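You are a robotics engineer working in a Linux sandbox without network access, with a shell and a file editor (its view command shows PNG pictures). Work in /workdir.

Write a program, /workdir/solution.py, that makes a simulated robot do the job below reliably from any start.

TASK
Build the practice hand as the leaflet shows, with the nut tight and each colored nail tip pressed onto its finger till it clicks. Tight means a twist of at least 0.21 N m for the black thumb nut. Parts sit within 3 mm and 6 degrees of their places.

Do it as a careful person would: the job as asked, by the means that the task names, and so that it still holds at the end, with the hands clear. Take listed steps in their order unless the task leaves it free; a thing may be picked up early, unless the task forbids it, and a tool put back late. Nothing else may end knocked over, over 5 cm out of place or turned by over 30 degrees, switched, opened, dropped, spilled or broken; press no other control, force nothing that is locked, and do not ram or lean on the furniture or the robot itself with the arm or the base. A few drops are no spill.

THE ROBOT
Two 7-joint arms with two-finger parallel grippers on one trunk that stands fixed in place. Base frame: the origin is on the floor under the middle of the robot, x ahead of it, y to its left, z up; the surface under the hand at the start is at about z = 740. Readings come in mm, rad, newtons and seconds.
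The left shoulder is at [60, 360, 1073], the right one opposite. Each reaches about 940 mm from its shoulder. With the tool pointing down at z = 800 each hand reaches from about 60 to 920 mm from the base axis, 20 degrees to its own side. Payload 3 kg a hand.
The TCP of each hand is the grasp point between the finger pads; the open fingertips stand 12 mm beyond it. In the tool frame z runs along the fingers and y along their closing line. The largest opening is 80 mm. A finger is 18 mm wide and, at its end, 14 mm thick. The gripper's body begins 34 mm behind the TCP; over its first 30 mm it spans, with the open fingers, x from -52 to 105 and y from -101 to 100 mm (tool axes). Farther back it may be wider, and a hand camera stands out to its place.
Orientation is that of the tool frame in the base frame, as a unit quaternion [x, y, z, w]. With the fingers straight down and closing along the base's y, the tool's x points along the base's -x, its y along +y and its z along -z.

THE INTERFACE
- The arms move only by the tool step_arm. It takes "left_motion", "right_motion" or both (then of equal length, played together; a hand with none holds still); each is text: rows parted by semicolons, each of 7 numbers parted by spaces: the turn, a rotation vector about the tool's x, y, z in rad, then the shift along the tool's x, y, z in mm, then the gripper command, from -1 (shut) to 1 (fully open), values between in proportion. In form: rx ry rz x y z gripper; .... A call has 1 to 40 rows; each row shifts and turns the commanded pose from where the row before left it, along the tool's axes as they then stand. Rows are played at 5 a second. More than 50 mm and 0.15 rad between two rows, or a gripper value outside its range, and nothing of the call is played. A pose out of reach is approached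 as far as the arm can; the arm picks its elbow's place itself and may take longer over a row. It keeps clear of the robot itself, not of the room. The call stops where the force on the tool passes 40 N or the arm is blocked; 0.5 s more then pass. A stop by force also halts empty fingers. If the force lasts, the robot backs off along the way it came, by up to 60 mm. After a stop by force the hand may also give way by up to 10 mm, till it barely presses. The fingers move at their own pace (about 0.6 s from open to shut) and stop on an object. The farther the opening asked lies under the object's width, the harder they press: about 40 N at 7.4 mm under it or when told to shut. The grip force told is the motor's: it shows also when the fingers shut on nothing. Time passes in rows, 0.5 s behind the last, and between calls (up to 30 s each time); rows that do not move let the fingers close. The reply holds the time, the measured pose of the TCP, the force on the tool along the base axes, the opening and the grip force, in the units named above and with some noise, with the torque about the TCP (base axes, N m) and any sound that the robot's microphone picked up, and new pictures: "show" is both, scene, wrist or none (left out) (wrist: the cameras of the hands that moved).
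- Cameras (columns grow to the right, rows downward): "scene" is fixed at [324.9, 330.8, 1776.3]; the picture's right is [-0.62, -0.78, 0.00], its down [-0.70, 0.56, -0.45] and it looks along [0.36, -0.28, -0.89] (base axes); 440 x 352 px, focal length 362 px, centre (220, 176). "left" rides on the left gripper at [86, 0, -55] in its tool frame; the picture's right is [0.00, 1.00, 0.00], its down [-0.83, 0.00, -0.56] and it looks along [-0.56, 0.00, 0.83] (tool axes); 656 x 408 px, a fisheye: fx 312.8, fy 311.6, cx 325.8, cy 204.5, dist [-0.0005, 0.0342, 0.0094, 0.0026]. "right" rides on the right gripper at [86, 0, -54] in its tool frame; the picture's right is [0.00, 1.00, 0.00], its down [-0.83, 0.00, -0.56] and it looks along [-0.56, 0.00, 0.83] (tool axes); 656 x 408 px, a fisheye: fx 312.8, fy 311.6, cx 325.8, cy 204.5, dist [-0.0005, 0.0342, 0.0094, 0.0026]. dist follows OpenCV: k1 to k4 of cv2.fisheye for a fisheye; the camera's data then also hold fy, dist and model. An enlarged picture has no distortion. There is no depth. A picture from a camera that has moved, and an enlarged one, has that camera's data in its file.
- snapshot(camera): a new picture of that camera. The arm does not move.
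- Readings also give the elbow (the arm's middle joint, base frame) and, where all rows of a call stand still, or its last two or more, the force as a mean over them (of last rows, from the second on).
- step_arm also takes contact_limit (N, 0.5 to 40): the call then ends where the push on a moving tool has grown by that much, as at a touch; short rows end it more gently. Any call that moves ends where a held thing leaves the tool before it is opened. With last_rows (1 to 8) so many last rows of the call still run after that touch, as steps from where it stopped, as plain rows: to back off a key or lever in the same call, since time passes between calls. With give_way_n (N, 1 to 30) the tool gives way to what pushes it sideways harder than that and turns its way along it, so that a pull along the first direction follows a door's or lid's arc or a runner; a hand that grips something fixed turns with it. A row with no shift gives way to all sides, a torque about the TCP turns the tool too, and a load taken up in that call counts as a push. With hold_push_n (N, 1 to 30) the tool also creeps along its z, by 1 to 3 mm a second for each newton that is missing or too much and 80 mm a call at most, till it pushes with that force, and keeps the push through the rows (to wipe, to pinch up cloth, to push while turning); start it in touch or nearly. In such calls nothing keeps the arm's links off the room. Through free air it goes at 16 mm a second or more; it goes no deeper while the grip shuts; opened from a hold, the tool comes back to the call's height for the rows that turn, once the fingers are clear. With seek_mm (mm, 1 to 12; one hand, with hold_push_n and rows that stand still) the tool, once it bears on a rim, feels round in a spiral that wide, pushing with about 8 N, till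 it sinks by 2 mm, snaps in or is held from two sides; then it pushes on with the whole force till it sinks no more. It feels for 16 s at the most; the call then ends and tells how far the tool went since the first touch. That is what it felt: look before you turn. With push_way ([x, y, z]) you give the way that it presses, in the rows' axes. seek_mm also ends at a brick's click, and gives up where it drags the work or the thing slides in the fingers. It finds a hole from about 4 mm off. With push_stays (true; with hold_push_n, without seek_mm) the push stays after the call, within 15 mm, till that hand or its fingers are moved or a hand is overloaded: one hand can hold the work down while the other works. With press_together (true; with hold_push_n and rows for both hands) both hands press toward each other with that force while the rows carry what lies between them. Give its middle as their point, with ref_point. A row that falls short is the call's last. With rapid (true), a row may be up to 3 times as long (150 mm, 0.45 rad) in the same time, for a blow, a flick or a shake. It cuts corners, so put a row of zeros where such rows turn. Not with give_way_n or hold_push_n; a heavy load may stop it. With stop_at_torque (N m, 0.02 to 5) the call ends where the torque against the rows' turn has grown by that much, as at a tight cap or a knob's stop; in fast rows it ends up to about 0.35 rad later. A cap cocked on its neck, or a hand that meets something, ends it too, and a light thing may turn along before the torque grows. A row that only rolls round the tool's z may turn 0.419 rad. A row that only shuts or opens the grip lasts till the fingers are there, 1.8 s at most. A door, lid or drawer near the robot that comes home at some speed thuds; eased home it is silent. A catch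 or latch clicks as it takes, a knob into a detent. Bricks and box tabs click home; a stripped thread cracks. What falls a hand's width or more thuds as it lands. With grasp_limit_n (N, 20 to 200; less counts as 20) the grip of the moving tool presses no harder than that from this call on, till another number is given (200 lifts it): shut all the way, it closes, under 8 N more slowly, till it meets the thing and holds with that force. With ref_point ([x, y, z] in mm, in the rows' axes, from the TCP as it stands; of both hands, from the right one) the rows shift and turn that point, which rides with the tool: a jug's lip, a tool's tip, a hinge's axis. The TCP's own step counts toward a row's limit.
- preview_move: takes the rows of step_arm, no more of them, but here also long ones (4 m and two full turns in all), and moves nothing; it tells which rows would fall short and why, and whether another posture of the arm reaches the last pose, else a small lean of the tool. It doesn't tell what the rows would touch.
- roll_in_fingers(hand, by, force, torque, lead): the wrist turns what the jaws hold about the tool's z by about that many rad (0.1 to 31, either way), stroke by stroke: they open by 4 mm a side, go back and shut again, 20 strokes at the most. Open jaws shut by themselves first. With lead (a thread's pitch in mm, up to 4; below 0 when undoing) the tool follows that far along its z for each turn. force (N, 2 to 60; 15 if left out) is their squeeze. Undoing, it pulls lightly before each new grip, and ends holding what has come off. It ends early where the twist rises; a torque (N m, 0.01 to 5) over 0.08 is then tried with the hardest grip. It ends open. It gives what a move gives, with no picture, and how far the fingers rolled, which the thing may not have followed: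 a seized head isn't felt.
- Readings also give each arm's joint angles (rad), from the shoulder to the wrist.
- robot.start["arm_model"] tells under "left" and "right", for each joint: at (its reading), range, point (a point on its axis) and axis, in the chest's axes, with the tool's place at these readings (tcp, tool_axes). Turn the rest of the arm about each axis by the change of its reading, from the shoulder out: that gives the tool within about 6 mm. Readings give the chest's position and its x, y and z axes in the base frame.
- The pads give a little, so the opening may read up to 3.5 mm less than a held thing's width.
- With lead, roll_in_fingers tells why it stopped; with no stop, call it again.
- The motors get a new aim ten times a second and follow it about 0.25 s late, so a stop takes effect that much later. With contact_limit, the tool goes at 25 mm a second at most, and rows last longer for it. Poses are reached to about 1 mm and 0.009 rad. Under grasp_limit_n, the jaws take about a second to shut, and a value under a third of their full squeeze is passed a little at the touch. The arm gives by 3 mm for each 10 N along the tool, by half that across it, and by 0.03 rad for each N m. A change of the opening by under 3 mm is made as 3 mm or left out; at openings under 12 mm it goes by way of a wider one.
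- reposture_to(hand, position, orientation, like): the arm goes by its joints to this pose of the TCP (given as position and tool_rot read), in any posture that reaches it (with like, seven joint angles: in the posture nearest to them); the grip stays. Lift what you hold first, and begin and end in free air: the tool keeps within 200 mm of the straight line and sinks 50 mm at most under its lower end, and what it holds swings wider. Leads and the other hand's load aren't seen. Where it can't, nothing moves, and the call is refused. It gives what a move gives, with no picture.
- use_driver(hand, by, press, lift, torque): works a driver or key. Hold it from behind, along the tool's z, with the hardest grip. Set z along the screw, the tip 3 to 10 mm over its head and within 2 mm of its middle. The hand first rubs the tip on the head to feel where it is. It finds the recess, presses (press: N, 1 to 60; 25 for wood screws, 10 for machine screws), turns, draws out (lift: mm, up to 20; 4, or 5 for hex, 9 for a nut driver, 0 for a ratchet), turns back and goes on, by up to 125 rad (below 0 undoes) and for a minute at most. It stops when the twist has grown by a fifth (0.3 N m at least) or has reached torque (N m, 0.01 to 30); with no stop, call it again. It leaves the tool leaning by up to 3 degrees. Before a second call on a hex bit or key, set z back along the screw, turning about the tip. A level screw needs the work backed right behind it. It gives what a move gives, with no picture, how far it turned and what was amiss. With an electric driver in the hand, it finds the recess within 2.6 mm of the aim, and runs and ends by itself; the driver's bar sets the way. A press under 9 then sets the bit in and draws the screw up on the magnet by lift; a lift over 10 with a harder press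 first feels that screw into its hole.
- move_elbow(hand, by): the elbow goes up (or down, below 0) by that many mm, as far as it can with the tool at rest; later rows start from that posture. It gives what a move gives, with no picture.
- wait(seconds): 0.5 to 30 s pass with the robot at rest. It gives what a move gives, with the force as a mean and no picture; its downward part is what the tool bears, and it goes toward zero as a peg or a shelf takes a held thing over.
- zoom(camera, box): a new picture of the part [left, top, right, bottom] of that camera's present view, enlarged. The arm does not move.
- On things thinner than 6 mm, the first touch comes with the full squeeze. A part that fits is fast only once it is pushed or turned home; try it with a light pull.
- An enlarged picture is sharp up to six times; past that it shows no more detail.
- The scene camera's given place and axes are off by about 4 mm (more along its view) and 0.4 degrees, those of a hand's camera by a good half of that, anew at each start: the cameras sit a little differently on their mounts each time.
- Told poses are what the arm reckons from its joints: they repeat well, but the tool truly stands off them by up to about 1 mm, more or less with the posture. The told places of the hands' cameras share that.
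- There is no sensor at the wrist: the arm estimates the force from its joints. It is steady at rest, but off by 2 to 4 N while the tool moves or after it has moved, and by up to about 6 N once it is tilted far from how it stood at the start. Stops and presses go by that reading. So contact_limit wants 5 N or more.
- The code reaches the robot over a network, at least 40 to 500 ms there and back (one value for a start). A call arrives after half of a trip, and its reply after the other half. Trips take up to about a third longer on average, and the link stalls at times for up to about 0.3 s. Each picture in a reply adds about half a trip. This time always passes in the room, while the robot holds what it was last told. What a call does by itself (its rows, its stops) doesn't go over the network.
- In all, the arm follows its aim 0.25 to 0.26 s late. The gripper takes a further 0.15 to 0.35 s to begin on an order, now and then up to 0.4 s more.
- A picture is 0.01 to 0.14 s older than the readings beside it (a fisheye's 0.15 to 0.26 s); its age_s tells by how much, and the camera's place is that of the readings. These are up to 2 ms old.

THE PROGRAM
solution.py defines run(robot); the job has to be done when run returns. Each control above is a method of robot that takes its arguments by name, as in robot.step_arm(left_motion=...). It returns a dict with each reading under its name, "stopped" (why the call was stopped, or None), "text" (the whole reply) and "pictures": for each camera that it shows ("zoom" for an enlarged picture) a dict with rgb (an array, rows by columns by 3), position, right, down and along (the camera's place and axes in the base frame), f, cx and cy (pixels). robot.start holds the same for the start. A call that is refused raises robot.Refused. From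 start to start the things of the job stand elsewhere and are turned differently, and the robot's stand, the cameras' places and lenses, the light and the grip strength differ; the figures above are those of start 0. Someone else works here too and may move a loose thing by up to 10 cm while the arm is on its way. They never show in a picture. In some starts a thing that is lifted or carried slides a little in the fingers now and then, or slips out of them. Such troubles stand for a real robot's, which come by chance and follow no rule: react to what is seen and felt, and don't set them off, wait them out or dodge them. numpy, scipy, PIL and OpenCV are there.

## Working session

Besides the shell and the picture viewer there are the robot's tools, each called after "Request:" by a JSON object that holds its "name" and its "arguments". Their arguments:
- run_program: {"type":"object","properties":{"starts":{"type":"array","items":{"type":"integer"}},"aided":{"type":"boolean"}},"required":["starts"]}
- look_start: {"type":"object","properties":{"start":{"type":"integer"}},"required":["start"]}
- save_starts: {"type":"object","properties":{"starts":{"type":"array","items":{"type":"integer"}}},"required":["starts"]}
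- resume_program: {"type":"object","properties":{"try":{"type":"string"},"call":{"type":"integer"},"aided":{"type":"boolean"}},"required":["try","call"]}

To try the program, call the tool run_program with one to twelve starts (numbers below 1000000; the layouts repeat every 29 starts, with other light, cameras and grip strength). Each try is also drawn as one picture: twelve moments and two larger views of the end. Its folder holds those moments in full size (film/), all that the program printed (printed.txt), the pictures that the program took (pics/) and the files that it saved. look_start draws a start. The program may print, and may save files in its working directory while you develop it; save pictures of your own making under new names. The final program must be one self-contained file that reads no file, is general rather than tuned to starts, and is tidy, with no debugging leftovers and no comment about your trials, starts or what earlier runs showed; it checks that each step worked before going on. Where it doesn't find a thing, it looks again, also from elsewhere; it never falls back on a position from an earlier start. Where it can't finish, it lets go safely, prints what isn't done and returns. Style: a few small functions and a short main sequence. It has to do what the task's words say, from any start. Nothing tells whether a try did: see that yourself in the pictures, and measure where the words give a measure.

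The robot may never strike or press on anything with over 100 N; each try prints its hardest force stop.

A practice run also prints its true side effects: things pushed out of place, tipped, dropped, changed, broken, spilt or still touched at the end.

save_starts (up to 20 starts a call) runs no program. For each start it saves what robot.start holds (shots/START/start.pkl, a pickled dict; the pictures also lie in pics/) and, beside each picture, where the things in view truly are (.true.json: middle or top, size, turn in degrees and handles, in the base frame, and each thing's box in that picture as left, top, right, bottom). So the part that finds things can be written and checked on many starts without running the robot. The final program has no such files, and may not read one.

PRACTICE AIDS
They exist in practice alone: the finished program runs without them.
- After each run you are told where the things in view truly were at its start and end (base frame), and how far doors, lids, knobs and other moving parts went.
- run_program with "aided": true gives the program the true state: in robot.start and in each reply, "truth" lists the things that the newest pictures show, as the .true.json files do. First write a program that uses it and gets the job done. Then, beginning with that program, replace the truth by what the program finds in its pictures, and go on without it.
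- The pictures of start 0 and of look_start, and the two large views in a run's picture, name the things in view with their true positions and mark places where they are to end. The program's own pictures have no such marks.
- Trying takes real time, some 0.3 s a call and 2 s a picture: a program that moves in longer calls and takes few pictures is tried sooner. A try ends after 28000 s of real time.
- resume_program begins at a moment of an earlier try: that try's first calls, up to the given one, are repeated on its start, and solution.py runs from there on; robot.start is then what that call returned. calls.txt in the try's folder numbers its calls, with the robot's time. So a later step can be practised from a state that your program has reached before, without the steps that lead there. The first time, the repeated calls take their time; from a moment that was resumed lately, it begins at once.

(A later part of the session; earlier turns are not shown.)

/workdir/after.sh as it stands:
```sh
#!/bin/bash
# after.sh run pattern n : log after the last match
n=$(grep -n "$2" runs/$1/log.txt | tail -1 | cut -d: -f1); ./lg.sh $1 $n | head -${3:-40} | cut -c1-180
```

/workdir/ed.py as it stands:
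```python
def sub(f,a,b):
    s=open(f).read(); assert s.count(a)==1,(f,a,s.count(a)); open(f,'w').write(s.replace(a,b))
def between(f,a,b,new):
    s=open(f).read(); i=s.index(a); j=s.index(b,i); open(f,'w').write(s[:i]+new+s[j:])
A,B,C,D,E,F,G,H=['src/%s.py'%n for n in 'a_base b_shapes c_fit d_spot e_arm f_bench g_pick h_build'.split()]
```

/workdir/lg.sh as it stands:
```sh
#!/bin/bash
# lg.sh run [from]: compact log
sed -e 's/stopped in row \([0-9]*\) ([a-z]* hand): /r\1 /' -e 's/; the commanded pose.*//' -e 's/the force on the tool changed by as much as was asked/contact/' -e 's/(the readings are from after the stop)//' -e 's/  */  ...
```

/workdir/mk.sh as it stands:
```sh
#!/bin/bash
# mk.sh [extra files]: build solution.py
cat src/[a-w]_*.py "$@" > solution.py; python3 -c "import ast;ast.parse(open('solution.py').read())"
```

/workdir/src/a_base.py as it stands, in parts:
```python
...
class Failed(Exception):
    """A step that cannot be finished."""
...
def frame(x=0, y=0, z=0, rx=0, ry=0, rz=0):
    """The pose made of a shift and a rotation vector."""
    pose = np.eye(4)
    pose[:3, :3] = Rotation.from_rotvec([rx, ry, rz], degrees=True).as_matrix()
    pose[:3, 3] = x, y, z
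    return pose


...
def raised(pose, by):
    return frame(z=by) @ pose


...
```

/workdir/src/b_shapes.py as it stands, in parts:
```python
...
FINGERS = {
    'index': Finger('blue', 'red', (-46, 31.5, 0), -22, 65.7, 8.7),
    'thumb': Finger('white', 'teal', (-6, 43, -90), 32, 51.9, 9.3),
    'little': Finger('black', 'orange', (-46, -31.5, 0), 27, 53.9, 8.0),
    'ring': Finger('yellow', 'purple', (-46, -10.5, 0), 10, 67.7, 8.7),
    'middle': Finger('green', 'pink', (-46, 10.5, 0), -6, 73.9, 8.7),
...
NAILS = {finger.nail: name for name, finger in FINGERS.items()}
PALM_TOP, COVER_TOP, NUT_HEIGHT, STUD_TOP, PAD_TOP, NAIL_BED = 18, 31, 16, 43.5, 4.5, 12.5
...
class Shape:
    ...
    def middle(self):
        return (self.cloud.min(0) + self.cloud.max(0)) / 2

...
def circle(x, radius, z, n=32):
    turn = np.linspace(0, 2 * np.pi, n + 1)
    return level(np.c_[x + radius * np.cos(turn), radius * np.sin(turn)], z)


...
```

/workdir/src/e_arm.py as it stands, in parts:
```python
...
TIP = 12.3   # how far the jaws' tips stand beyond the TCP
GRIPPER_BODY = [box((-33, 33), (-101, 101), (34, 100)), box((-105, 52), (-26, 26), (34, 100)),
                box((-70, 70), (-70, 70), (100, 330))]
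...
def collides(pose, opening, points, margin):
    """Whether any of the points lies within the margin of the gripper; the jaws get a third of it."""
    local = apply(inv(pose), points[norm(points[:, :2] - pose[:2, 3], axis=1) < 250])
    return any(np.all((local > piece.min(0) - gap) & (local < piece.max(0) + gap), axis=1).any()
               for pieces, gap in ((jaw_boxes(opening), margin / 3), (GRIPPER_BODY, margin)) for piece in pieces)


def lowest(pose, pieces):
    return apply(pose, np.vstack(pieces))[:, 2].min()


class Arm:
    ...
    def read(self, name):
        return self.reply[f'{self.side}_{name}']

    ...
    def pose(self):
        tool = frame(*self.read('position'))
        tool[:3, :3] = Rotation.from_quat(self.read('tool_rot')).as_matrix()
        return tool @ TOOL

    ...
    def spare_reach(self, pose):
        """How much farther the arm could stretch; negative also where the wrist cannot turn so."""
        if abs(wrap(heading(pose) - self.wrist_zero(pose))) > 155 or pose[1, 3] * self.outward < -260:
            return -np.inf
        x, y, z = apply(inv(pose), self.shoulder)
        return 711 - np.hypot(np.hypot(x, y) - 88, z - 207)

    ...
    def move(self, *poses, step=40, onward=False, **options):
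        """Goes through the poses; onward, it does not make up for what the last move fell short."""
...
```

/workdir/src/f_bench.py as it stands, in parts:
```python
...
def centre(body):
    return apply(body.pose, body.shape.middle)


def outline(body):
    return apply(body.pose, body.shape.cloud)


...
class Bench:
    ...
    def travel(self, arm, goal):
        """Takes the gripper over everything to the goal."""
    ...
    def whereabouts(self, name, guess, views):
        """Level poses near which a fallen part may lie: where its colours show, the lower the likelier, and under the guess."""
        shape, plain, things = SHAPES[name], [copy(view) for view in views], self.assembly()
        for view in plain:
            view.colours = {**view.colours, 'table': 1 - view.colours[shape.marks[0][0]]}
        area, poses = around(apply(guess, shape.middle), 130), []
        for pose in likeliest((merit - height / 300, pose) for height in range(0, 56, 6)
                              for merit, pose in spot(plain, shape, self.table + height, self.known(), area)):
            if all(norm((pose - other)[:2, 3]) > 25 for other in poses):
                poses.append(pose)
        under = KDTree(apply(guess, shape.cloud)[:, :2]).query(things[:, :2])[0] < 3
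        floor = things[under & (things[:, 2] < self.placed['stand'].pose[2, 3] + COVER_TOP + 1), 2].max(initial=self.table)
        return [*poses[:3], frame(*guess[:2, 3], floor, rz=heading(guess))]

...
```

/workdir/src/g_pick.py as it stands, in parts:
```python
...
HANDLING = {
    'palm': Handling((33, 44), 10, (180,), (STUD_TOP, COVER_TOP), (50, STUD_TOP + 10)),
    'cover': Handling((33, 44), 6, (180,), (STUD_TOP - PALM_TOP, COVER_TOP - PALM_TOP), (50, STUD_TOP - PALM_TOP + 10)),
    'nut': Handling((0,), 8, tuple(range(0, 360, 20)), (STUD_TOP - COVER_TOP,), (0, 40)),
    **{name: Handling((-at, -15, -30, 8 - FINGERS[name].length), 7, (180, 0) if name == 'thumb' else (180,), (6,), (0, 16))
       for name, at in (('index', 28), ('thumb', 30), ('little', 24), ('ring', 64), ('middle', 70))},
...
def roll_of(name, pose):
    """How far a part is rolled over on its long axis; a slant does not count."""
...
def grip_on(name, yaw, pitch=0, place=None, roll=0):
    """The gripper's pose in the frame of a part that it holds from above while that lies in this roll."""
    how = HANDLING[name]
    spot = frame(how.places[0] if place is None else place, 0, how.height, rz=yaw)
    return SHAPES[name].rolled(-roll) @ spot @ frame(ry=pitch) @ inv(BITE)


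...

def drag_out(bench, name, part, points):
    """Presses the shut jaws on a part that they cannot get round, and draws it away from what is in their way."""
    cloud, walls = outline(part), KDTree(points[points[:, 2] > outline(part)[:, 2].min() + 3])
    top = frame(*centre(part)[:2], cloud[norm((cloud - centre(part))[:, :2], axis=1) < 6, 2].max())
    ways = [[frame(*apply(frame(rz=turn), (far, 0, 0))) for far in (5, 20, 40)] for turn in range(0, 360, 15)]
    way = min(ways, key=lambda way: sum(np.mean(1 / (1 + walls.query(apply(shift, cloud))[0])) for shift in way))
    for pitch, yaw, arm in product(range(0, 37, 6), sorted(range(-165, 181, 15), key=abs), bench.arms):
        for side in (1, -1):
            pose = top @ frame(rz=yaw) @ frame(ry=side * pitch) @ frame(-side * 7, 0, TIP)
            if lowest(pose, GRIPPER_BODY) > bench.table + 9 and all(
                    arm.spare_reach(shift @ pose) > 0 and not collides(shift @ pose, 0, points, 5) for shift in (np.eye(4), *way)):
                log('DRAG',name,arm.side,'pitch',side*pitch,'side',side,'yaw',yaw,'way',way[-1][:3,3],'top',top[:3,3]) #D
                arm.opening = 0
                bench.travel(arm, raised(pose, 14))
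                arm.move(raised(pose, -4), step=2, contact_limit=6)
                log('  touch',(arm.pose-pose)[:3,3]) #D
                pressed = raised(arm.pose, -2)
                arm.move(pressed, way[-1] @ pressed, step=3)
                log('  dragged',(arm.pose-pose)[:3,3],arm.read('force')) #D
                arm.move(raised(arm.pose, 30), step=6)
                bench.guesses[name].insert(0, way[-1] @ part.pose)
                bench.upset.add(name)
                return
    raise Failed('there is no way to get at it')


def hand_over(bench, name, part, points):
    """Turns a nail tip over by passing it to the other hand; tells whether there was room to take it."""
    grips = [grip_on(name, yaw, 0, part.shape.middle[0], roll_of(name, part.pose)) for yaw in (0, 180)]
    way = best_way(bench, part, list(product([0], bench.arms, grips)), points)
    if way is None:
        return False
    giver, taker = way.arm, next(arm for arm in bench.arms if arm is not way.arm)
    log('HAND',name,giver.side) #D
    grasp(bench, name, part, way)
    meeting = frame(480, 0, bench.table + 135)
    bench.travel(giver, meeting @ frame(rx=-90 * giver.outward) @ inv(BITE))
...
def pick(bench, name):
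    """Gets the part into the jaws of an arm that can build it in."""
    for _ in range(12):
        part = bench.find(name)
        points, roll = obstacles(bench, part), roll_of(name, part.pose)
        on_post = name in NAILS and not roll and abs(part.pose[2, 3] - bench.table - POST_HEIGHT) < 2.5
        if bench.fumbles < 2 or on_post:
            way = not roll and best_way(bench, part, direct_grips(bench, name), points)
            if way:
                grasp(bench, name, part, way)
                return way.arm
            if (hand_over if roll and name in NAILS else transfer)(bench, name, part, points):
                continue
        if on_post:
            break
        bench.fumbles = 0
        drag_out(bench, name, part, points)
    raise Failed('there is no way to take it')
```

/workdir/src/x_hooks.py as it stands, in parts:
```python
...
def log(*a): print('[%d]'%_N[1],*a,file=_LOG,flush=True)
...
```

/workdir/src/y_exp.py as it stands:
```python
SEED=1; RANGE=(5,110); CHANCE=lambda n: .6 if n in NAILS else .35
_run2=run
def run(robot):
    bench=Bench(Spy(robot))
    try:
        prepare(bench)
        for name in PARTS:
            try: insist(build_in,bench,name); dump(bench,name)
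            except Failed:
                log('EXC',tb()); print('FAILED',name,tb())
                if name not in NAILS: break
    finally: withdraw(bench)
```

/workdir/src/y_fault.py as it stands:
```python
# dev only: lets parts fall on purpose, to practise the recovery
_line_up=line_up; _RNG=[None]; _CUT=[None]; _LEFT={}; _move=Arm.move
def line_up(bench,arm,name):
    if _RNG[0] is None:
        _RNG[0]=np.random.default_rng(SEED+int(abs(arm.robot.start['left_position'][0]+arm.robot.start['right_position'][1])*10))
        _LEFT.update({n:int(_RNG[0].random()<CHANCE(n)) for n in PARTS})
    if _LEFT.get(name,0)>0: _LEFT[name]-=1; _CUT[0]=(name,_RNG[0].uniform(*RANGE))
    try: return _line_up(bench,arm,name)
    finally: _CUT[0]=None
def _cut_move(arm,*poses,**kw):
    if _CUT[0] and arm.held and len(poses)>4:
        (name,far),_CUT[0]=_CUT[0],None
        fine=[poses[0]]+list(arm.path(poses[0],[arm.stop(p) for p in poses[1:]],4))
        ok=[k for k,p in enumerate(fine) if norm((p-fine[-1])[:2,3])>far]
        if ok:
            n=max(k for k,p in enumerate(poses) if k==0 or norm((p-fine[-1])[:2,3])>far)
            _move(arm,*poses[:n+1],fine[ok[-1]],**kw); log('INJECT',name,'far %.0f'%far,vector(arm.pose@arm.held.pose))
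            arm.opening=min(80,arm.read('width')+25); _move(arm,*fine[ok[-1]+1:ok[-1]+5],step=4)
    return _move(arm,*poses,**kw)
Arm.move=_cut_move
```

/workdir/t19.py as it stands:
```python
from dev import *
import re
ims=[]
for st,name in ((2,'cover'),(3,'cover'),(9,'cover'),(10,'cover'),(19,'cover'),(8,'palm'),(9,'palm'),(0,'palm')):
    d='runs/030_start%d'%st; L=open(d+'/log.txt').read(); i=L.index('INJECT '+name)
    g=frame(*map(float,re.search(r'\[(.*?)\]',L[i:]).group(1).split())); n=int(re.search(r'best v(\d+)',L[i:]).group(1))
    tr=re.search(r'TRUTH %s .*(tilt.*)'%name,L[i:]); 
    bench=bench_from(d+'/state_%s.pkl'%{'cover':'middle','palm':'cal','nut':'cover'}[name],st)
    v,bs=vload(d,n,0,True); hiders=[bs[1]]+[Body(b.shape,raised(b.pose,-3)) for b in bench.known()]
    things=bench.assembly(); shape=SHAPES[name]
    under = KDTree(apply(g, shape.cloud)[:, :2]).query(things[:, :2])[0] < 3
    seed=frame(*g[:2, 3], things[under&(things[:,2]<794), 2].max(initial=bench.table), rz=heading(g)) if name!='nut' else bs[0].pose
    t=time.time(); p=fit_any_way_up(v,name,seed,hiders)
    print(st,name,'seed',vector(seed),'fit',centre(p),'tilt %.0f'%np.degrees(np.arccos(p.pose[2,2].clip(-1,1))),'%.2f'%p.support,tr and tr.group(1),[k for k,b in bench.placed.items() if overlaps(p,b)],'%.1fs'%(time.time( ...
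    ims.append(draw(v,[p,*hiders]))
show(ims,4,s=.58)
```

```bash
cd /workdir; python3 - <<'E'
from ed import *
sub(F,"""        floor = things[under & (things[:, 2] < self.placed['stand'].pose[2, 3] + COVER_TOP + 1), 2].max(initial=self.table)
""","""        floor = np.percentile([*things[under, 2], self.table], 93)   # thin pins do not hold it up
""")
sub('t19.py',"things[under&(things[:,2]<794), 2].max(initial=bench.table)","np.percentile([*things[under, 2], bench.table], 93)")
E
python3 t19.py; for s in 7 12 19; do grep -n -B14 -A3 "in the way" runs/030_start$s/log.txt | sed -e 's/  */ /g' -e 's/stopped in row/r/' -e 's/; the commanded.*//'| cut -c1-190; echo; done
```

```text
2 cover seed [676.15  45.89 781.82   0.     0.     8.37] fit [680.8   45.64 790.3 ] tilt 0 0.82 tilt 0 true [680.0, 46.0, 790.0] -83.0 [783.0, 796.0] [] 2.0s
3 cover seed [587.56  71.31 782.5    0.     0.     7.8 ] fit [576.9   75.5  790.38] tilt 0 0.83 tilt 0 true [577.0, 75.0, 790.0] -80.0 [783.0, 796.0] [] 1.9s
9 cover seed [547.62  -2.43 776.1    0.     0.    16.44] fit [545.36  -9.36 782.78] tilt 9 0.16 tilt 7 true [545.0, 57.0, 752.0] -44.0 [738.0, 766.0] [] 1.5s
10 cover seed [589.76   4.26 781.71   0.     0.    48.67] fit [590.43   6.6  788.97] tilt 0 0.76 tilt 0 true [591.0, 6.0, 790.0] -44.0 [783.0, 796.0] [] 1.9s
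19 cover seed [631.01  20.8  781.66   0.     0.    33.35] fit [632.78  22.06 789.32] tilt 3 0.87 tilt 3 true [632.0, 22.0, 789.0] -58.0 [780.0, 799.0] [] 1.9s
8 palm seed [631.7   -8.6  765.91   0.     0.     7.34] fit [635.08 -15.97 773.71] tilt 4 0.99 None [] 1.5s
9 palm seed [556.67 -17.48 766.81   0.     0.    41.69] fit [559.54 -16.07 774.36] tilt 0 0.99 tilt 0 true [559.0, -16.0, 775.0] -49.0 [766.0, 784.0] [] 1.5s
0 palm seed [627.19 203.17 766.86   0.     0.    11.59] fit [616.59 206.01 771.47] tilt 14 0.13 tilt 17 true [610.0, 236.0, 765.0] -106.0 [738.0, 793.0] ['stand'] 1.2s
35-[20] best v9 palm of 1 at [740.74 429.24 740.14 0. -0. 110.32] sup 0.16
36-[21] best v10 palm of 1 at [791.28 452.86 739.96 -0. -0. 165.79] sup 0.05
37-[24] best v11 palm of 1 at [668.54 87.9 739.91 0. -0. 0.38] sup 0.99
38-[24] TRANSFER palm left roll 0 grip [44. 0. 17. 0. 0. 0.] there [-0. 0. 0. -0. 0. -0.] open 62
39-[26] fit v12 palm moved [-0.18 -0.62 0.16 0. -0. 0.07] at [668.37 87.28 740.07 0. -0. 0.45] sup 0.98
40-[28] step_arm left {'contact_limit': 9} t 59.3 [712.0, 87.2, 756.8] F [0.8, -0.7, 0.2] w 61.9 STOP None {}
41-[29] fit v13 palm moved [ 0.09 -0.01 -0.12 0. -0. -0.04] at [668.46 87.27 739.95 0. -0. 0.41] sup 0.99
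42-[29] TRUTH palm mine-true [ 0.46 0.3 -0.55] yaw 0.4 tilt 0 true [672.0, 87.0, 749.0] -90.0 [740.0, 758.0]
43-[31] ASIDE palm [580.44 130.34 739.84 0. 0. 0. ] roll 0 drop 0.0
44-[33] step_arm left {'contact_limit': 6} t 69.6 [624.7, 129.9, 757.1] F [0.4, 0.0, -0.1] w 50.0 STOP r 9 (left hand): the force on the tool changed by as much as was asked
45-[33] down 0.4040441325479378 gap 0.3
46-[38] best v14 palm of 1 at [581.05 130.06 740.28 0. -0. 0.13] sup 0.99
47-[41] fit v15 palm moved [ 0.38 0.06 0.16 0. -0. -0.19] at [581.43 130.12 740.44 0. -0. -0.06] sup 0.94
48-[43] step_arm right {'contact_limit': 9} t 90.9 [614.7, 130.4, 770.6] F [0.2, 1.9, -1.2] w 61.9 STOP r 7 (right hand): the force on the tool changed by as much as was asked
49:[43] LOST palm something is in the way of the jaws
50-[49] best v16 palm of 1 at [646.95 134.6 739.98 0.19 0.01 -1.36] sup 0.99
51-[49] best v16 palm of 1 at [647.05 134.56 739.88 0.16 -0.01 -1.36] sup 0.99
52-[49] best v16 palm of 1 at [647.16 134.47 739.76 0. -0. -1.39] sup 0.99

34-[26] step_arm right {'contact_limit': 6} t 63.3 [636.7, -228.2, 755.2] F [1.5, -0.5, 3.5] w 16.7 STOP r 8 (right hand): the force on the tool changed by as much as was asked
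35-[26] down 0.6762887220996845 gap 0.6
36-[28] ===== fetch_out middle
37-[28] ===== fetch_out cover
38-[28] ===== fetch_out nut
39-[28] ===== build_in palm
40-[32] best v10 palm of 1 at [616.78 308.26 739.98 -0. 0. -18.63] sup 0.18
41-[33] best v11 palm of 1 at [ 730.76 177.45 740.1 -0. 0. -106.5 ] sup 0.21
42-[36] best v12 palm of 1 at [618.86 307.04 739.75 -0. 0. -17.42] sup 0.17
43-[37] best v13 palm of 1 at [687.95 193.84 740.13 -0. -0. -17.51] sup 0.22
44-[40] best v14 palm of 1 at [708.92 171.37 740.07 0. -0. 155.24] sup 0.99
45-[40] TRANSFER palm left roll 0 grip [33. 0. 17. 0. 0. 0.] there [ 0. 0. 0. -0. -0. -0.] open 62
46-[42] fit v15 palm moved [ 0.08 -0.15 0.21 -0. -0. 0.07] at [708.91 171.53 740.28 0. -0. 155.31] sup 0.98
47-[44] step_arm left {'contact_limit': 9} t 92.3 [679.4, 184.2, 769.9] F [0.8, 0.4, 0.7] w 62.0 STOP r 7 (left hand): the force on the tool changed by as much as was asked
48:[44] LOST palm something is in the way of the jaws
49-[49] best v16 palm of 1 at [640.35 175.61 740.27 0.37 -0.09 154.33] sup 0.99
50-[49] best v16 palm of 1 at [640.36 175.6 740.26 0.36 -0.08 154.33] sup 0.99
51-[49] best v16 palm of 1 at [640.44 175.51 740.08 0. -0. 154.39] sup 0.98

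22-[13] cal left [ 1.22 1.14 0.8 -0.03 0.04 -0.19] [691.4 -39.61 762.36 -0.02 -0.01 -0.08] 0.9759547383309759 0.8947368421052632
23-[13] STATE cal
24-[13] ===== fetch_out palm
25-[13] ===== fetch_out index
26-[13] ===== fetch_out thumb
27-[13] ===== fetch_out little
28-[13] ===== fetch_out ring
29-[13] ===== fetch_out middle
30-[13] ===== fetch_out cover
31-[13] ===== fetch_out nut
32-[13] ===== build_in palm
33-[16] best v7 palm of 1 at [468.27 92.07 740.33 -0. 0. -41.33] sup 0.99
34-[19] fit v8 palm moved [ 0.54 -0.52 -0.55 -0. -0. -0.04] at [468.33 91.32 739.78 -0. -0. -41.37] sup 0.99
35-[21] step_arm right {'contact_limit': 9} t 50.4 [493.4, 70.1, 770.3] F [1.1, 0.2, 2.4] w 61.9 STOP r 7 (right hand): the force on the tool changed by as much as was asked
36:[21] LOST palm something is in the way of the jaws
37-[27] best v9 palm of 1 at [415.78 71.42 740.48 -0.12 0.1 -35.3 ] sup 0.99
38-[27] best v9 palm of 1 at [415.78 71.42 740.48 -0.12 0.11 -35.31] sup 0.99
39-[27] best v9 palm of 1 at [415.81 71.46 740.54 -0. 0. -35.27] sup 0.98
```

```bash
cd /workdir; grep -n "def variants\|def whereabouts\|def overlaps\|percentile\|def triangulate" src/f_bench.py; grep -n "def roll_of" -A10 src/g_pick.py
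```

```text
28:def variants(name, pose):
66:def triangulate(part, first, second, twin, stand):
79:def overlaps(part, other):
244:    def whereabouts(self, name, guess, views):
255:        floor = np.percentile([*things[under, 2], self.table], 93)   # thin pins do not hold it up
57:def roll_of(name, pose):
58-    """How far a part is rolled over on its long axis; a slant does not count."""
59-    roll = np.degrees(np.arctan2(pose[2, 1], pose[2, 2]))
60-    if name == 'nut':
61-        return 90 * round(np.arctan2(norm(pose[2, :2]), pose[2, 2]) / (np.pi / 2))
62-    if name in NAILS:
63-        return 180 * (abs(roll) > 90)
64-    return roll if name in FINGERS and abs(roll) > 8 else 0
65-
66-
67-def grip_on(name, yaw, pitch=0, place=None, roll=0):
```

```bash
cd /workdir; cat > e1.py <<'E'
from ed import *
between(G,'def drag_out','def hand_over','''def drag_ways(bench, name, part, points):
    """Each (arm, pose, shift) to draw a part along by its top, the best first; a nut on its rim is to tip onto its collar."""
    def cost(shift):
        crowding = sum(np.mean(1 / (1 + walls.query(cloud + share * shift)[0])) for share in shares[1:])
        return crowding + (name == 'nut') * shift @ part.pose[:3, 2] / 40
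    cloud, shares = outline(part), (0, .125, .5, 1)
    walls = KDTree(points[points[:, 2] > cloud[:, 2].min() + 3])
    top = frame(*centre(part)[:2], cloud[norm((cloud - centre(part))[:, :2], axis=1) < 6, 2].max())
    shifts, yaws = sorted(circle(0, 40, 0, 24)[1:], key=cost)[:8], sorted(range(-165, 181, 15), key=abs)
    for shift, pitch, yaw, arm, side in product(shifts, range(0, 37, 6), yaws, bench.arms, (1, -1)):
        pose = top @ frame(rz=yaw) @ frame(ry=side * pitch) @ frame(-side * 7, 0, TIP)
        stops = [frame(*share * shift) @ pose for share in shares]
        if lowest(pose, GRIPPER_BODY) > bench.table + 9 and all(
                arm.spare_reach(stop) > 0 and not collides(stop, 0, points, 5) for stop in stops):
            log('DRAG',name,arm.side,'pitch',side*pitch,'side',side,'yaw',yaw,'way',shift,'top',top[:3,3]) #D
            yield arm, pose, frame(*shift)


def drag_out(bench, name, part, points):
    """Presses the shut jaws on a part that they cannot take as it lies, and draws it into the open."""
    arm, pose, shift = next(drag_ways(bench, name, part, points), (None,) * 3)
    if arm is None:
        raise Failed('there is no way to get at it')
    arm.opening = 0
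    bench.travel(arm, raised(pose, 14))
    arm.move(raised(pose, -4), step=2, contact_limit=6)
    log('  touch',(arm.pose-pose)[:3,3]) #D
    pressed = raised(arm.pose, -2)
    arm.move(pressed, shift @ pressed, step=3)
    log('  dragged',(arm.pose-pose)[:3,3],arm.read('force')) #D
    arm.move(raised(arm.pose, 30), step=6)
    bench.guesses[name].insert(0, shift @ part.pose)
    bench.upset.add(name)


''')
sub(G,'''    """Turns a nail tip over by passing it to the other hand; tells whether there was room to take it."""
    grips = [grip_on(name, yaw, 0, part.shape.middle[0], roll_of(name, part.pose)) for yaw in (0, 180)]''','''    """Turns a nail tip or the nut over by passing it to the other hand; tells whether there was room to take it."""
    grips = [grip_on(name, yaw, 0, part.shape.middle[0], 180) for yaw in HANDLING[name].yaws]''')
sub(G,"""        if bench.fumbles < 2 or on_post:
""","""        on_rim = name == 'nut' and roll == 90
        if on_post or bench.fumbles < 2 and not on_rim:
""")
sub(G,"(hand_over if roll and name in NAILS else transfer)","(hand_over if roll and name not in FINGERS else transfer)")
sub(G,'''    """How far a part is rolled over on its long axis; a slant does not count."""
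    roll = np.degrees(np.arctan2(pose[2, 1], pose[2, 2]))
    if name == 'nut':
        return 90 * round(np.arctan2(norm(pose[2, :2]), pose[2, 2]) / (np.pi / 2))
''','''    """How far a part is rolled over, on its long axis if it has one; a slant does not count."""
    if name == 'nut':
        return 90 * round(np.arctan2(norm(pose[2, :2]), pose[2, 2]) / (np.pi / 2))
    roll = np.degrees(np.arctan2(pose[2, 1], pose[2, 2]))
''')
E
python3 e1.py; ./after.sh 030_start19 "INJECT orange" 30
```

```text
[420] INJECT orange far 19 [580.07 -87.49 805.56 -0.35 -1.15 24.71]
[421] LOST orange it slipped out of the jaws
[427] best v111 orange of 12 at [ 583.18 -88.28 769.57 -28.35 -2.96 -120.12] sup 0.72
[427] best v111 orange of 12 at [584.08 -85.1 777.81 -6.45 170.19 -24.16] sup 0.74
[427] best v111 orange of 1 at [ 582.19 -88.2 768.52 -37.29 12.48 -121.34] sup 0.79
[427] best v111 orange of 1 at [584.24 -84.91 777.4 -5.49 169.46 -23.78] sup 0.74
[427] socket 0.77
[429] fit v112 orange moved [-2.04 0.29 -0.46 -1.6 1.89 -2.03] at [ 583.11 -86.78 767.27 -36.71 14.68 -123.99] sup 0.83
[429] gap 17.7 [-1.6 1.89 -2.03]
[429] EXAMINE orange [ 583.73 -87.03 766.03 -37.29 12.48 -121.34] sup 0.79 0.83
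[429] TRUTH orange mine-true [-0.2 4.46 -9.12] yaw -101.2 tilt 136 true [589.0, -86.0, 776.0] -114.0 [764.0, 789.0]
[429] EXC Failed('there is no way to get at it') @ run:1525 > insist:1389 > build_in:1360 > pick:1237 > drag_out:1184
[429] ===== build_in purple
[433] best v113 purple of 12 at [764.27 114.75 758. 0. -0. -3.03] sup 0.97
[435] fit v114 purple moved [-0.08 0.32 0.33 -0. -0. -0.31] at [764.21 115.07 758.33 0. -0. -3.34] sup 1.00
[437] left cl9 t 1066.0 [760.7, 114.6, 769.9] F [-0.9, -2.1, 0.6] w 29.4 STOP None {}
[438] fit v115 purple moved [-0.29 0.08 0.3 -0. 0. 0.08] at [763.92 115.16 758.63 0. -0. -3.27] sup 0.98
[438] TRUTH purple mine-true [-0.55 0.53 0.46] yaw 0.7 tilt 0 true [758.0, 115.0, 762.0] -94.0 [758.0, 765.0]
[438] correct [0.22 0.74 1.23]
[439] left cl7 t 1067.6 [761.4, 115.7, 771.7] F [-1.1, -2.5, -0.5] w 29.4 STOP None {}
[443] fit v116 stand moved [ 0.24 -0.14 -0.15 0. 0. -0.02] at [691.24 -39.73 762.55 -0.04 -0.06 -0.04] sup 0.96
[443] fit v116 ring moved [-0.1 0.07 0.4 0. -0.02 0.23] at [644.73 -49.05 766.9 0.15 0.11 8.94] sup 0.81
[444] fit v117 ring moved [ 0.04 -0.2 0.06 -0. -0.01 0.03] at [644.8 -49.23 766.96 0.14 0.1 8.97] sup 0.93
[444] best v117 purple of 3 at [580.52 -60.14 805.7 -0.25 0.14 8.81] sup 1.00
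[444] measure purple slid [-0.24 -0.04 0.38 0.06 0.14 0.09] sup 1.00
[444] TRUTH purple mine-true [-0.87 -0.11 0.55] yaw -0.2 tilt 1 true [575.0, -61.0, 809.0] -81.0 [805.0, 812.0]
[446] left cl9 t 1083.2 [579.7, -59.2, 799.8] F [-1.0, -0.6, 1.2] w 14.1 STOP None {}
[447] circled [ 0.08 -0.15 1.44 0.13 -0.08 -0.05] [-1.8, -1.4, 0.2]
[448] left cl7 t 1091.9 [579.4, -60.2, 793.3] F [-3.1, -1.0, 5.6] w 14.1 STOP None {}
[448] lower purple 1.4 left [ 0.42 -0.61 1.04 0. -0.19 -0.05] held [ 2.33 -0.03 -12.7 0.06 0.14 0.09]
```

```bash
cd /workdir; sed -i "1s/.*/SEED=2; RANGE=(0,110); CHANCE=lambda n: {'nut':1,'cover':.7,'palm':.5}.get(n,.25 if n in NAILS else .1)/" src/y_exp.py; ./mk.sh src/x_hooks.py src/y_fault.py src/y_exp.py; python3 -c "
import importlib.util as u;s=u.spec_from_file_location('s','solution.py');m=u.module_from_spec(s);s.loader.exec_module(m)"; rm -f log.txt; cp -r src old/src031
```

```text
(no output)
```

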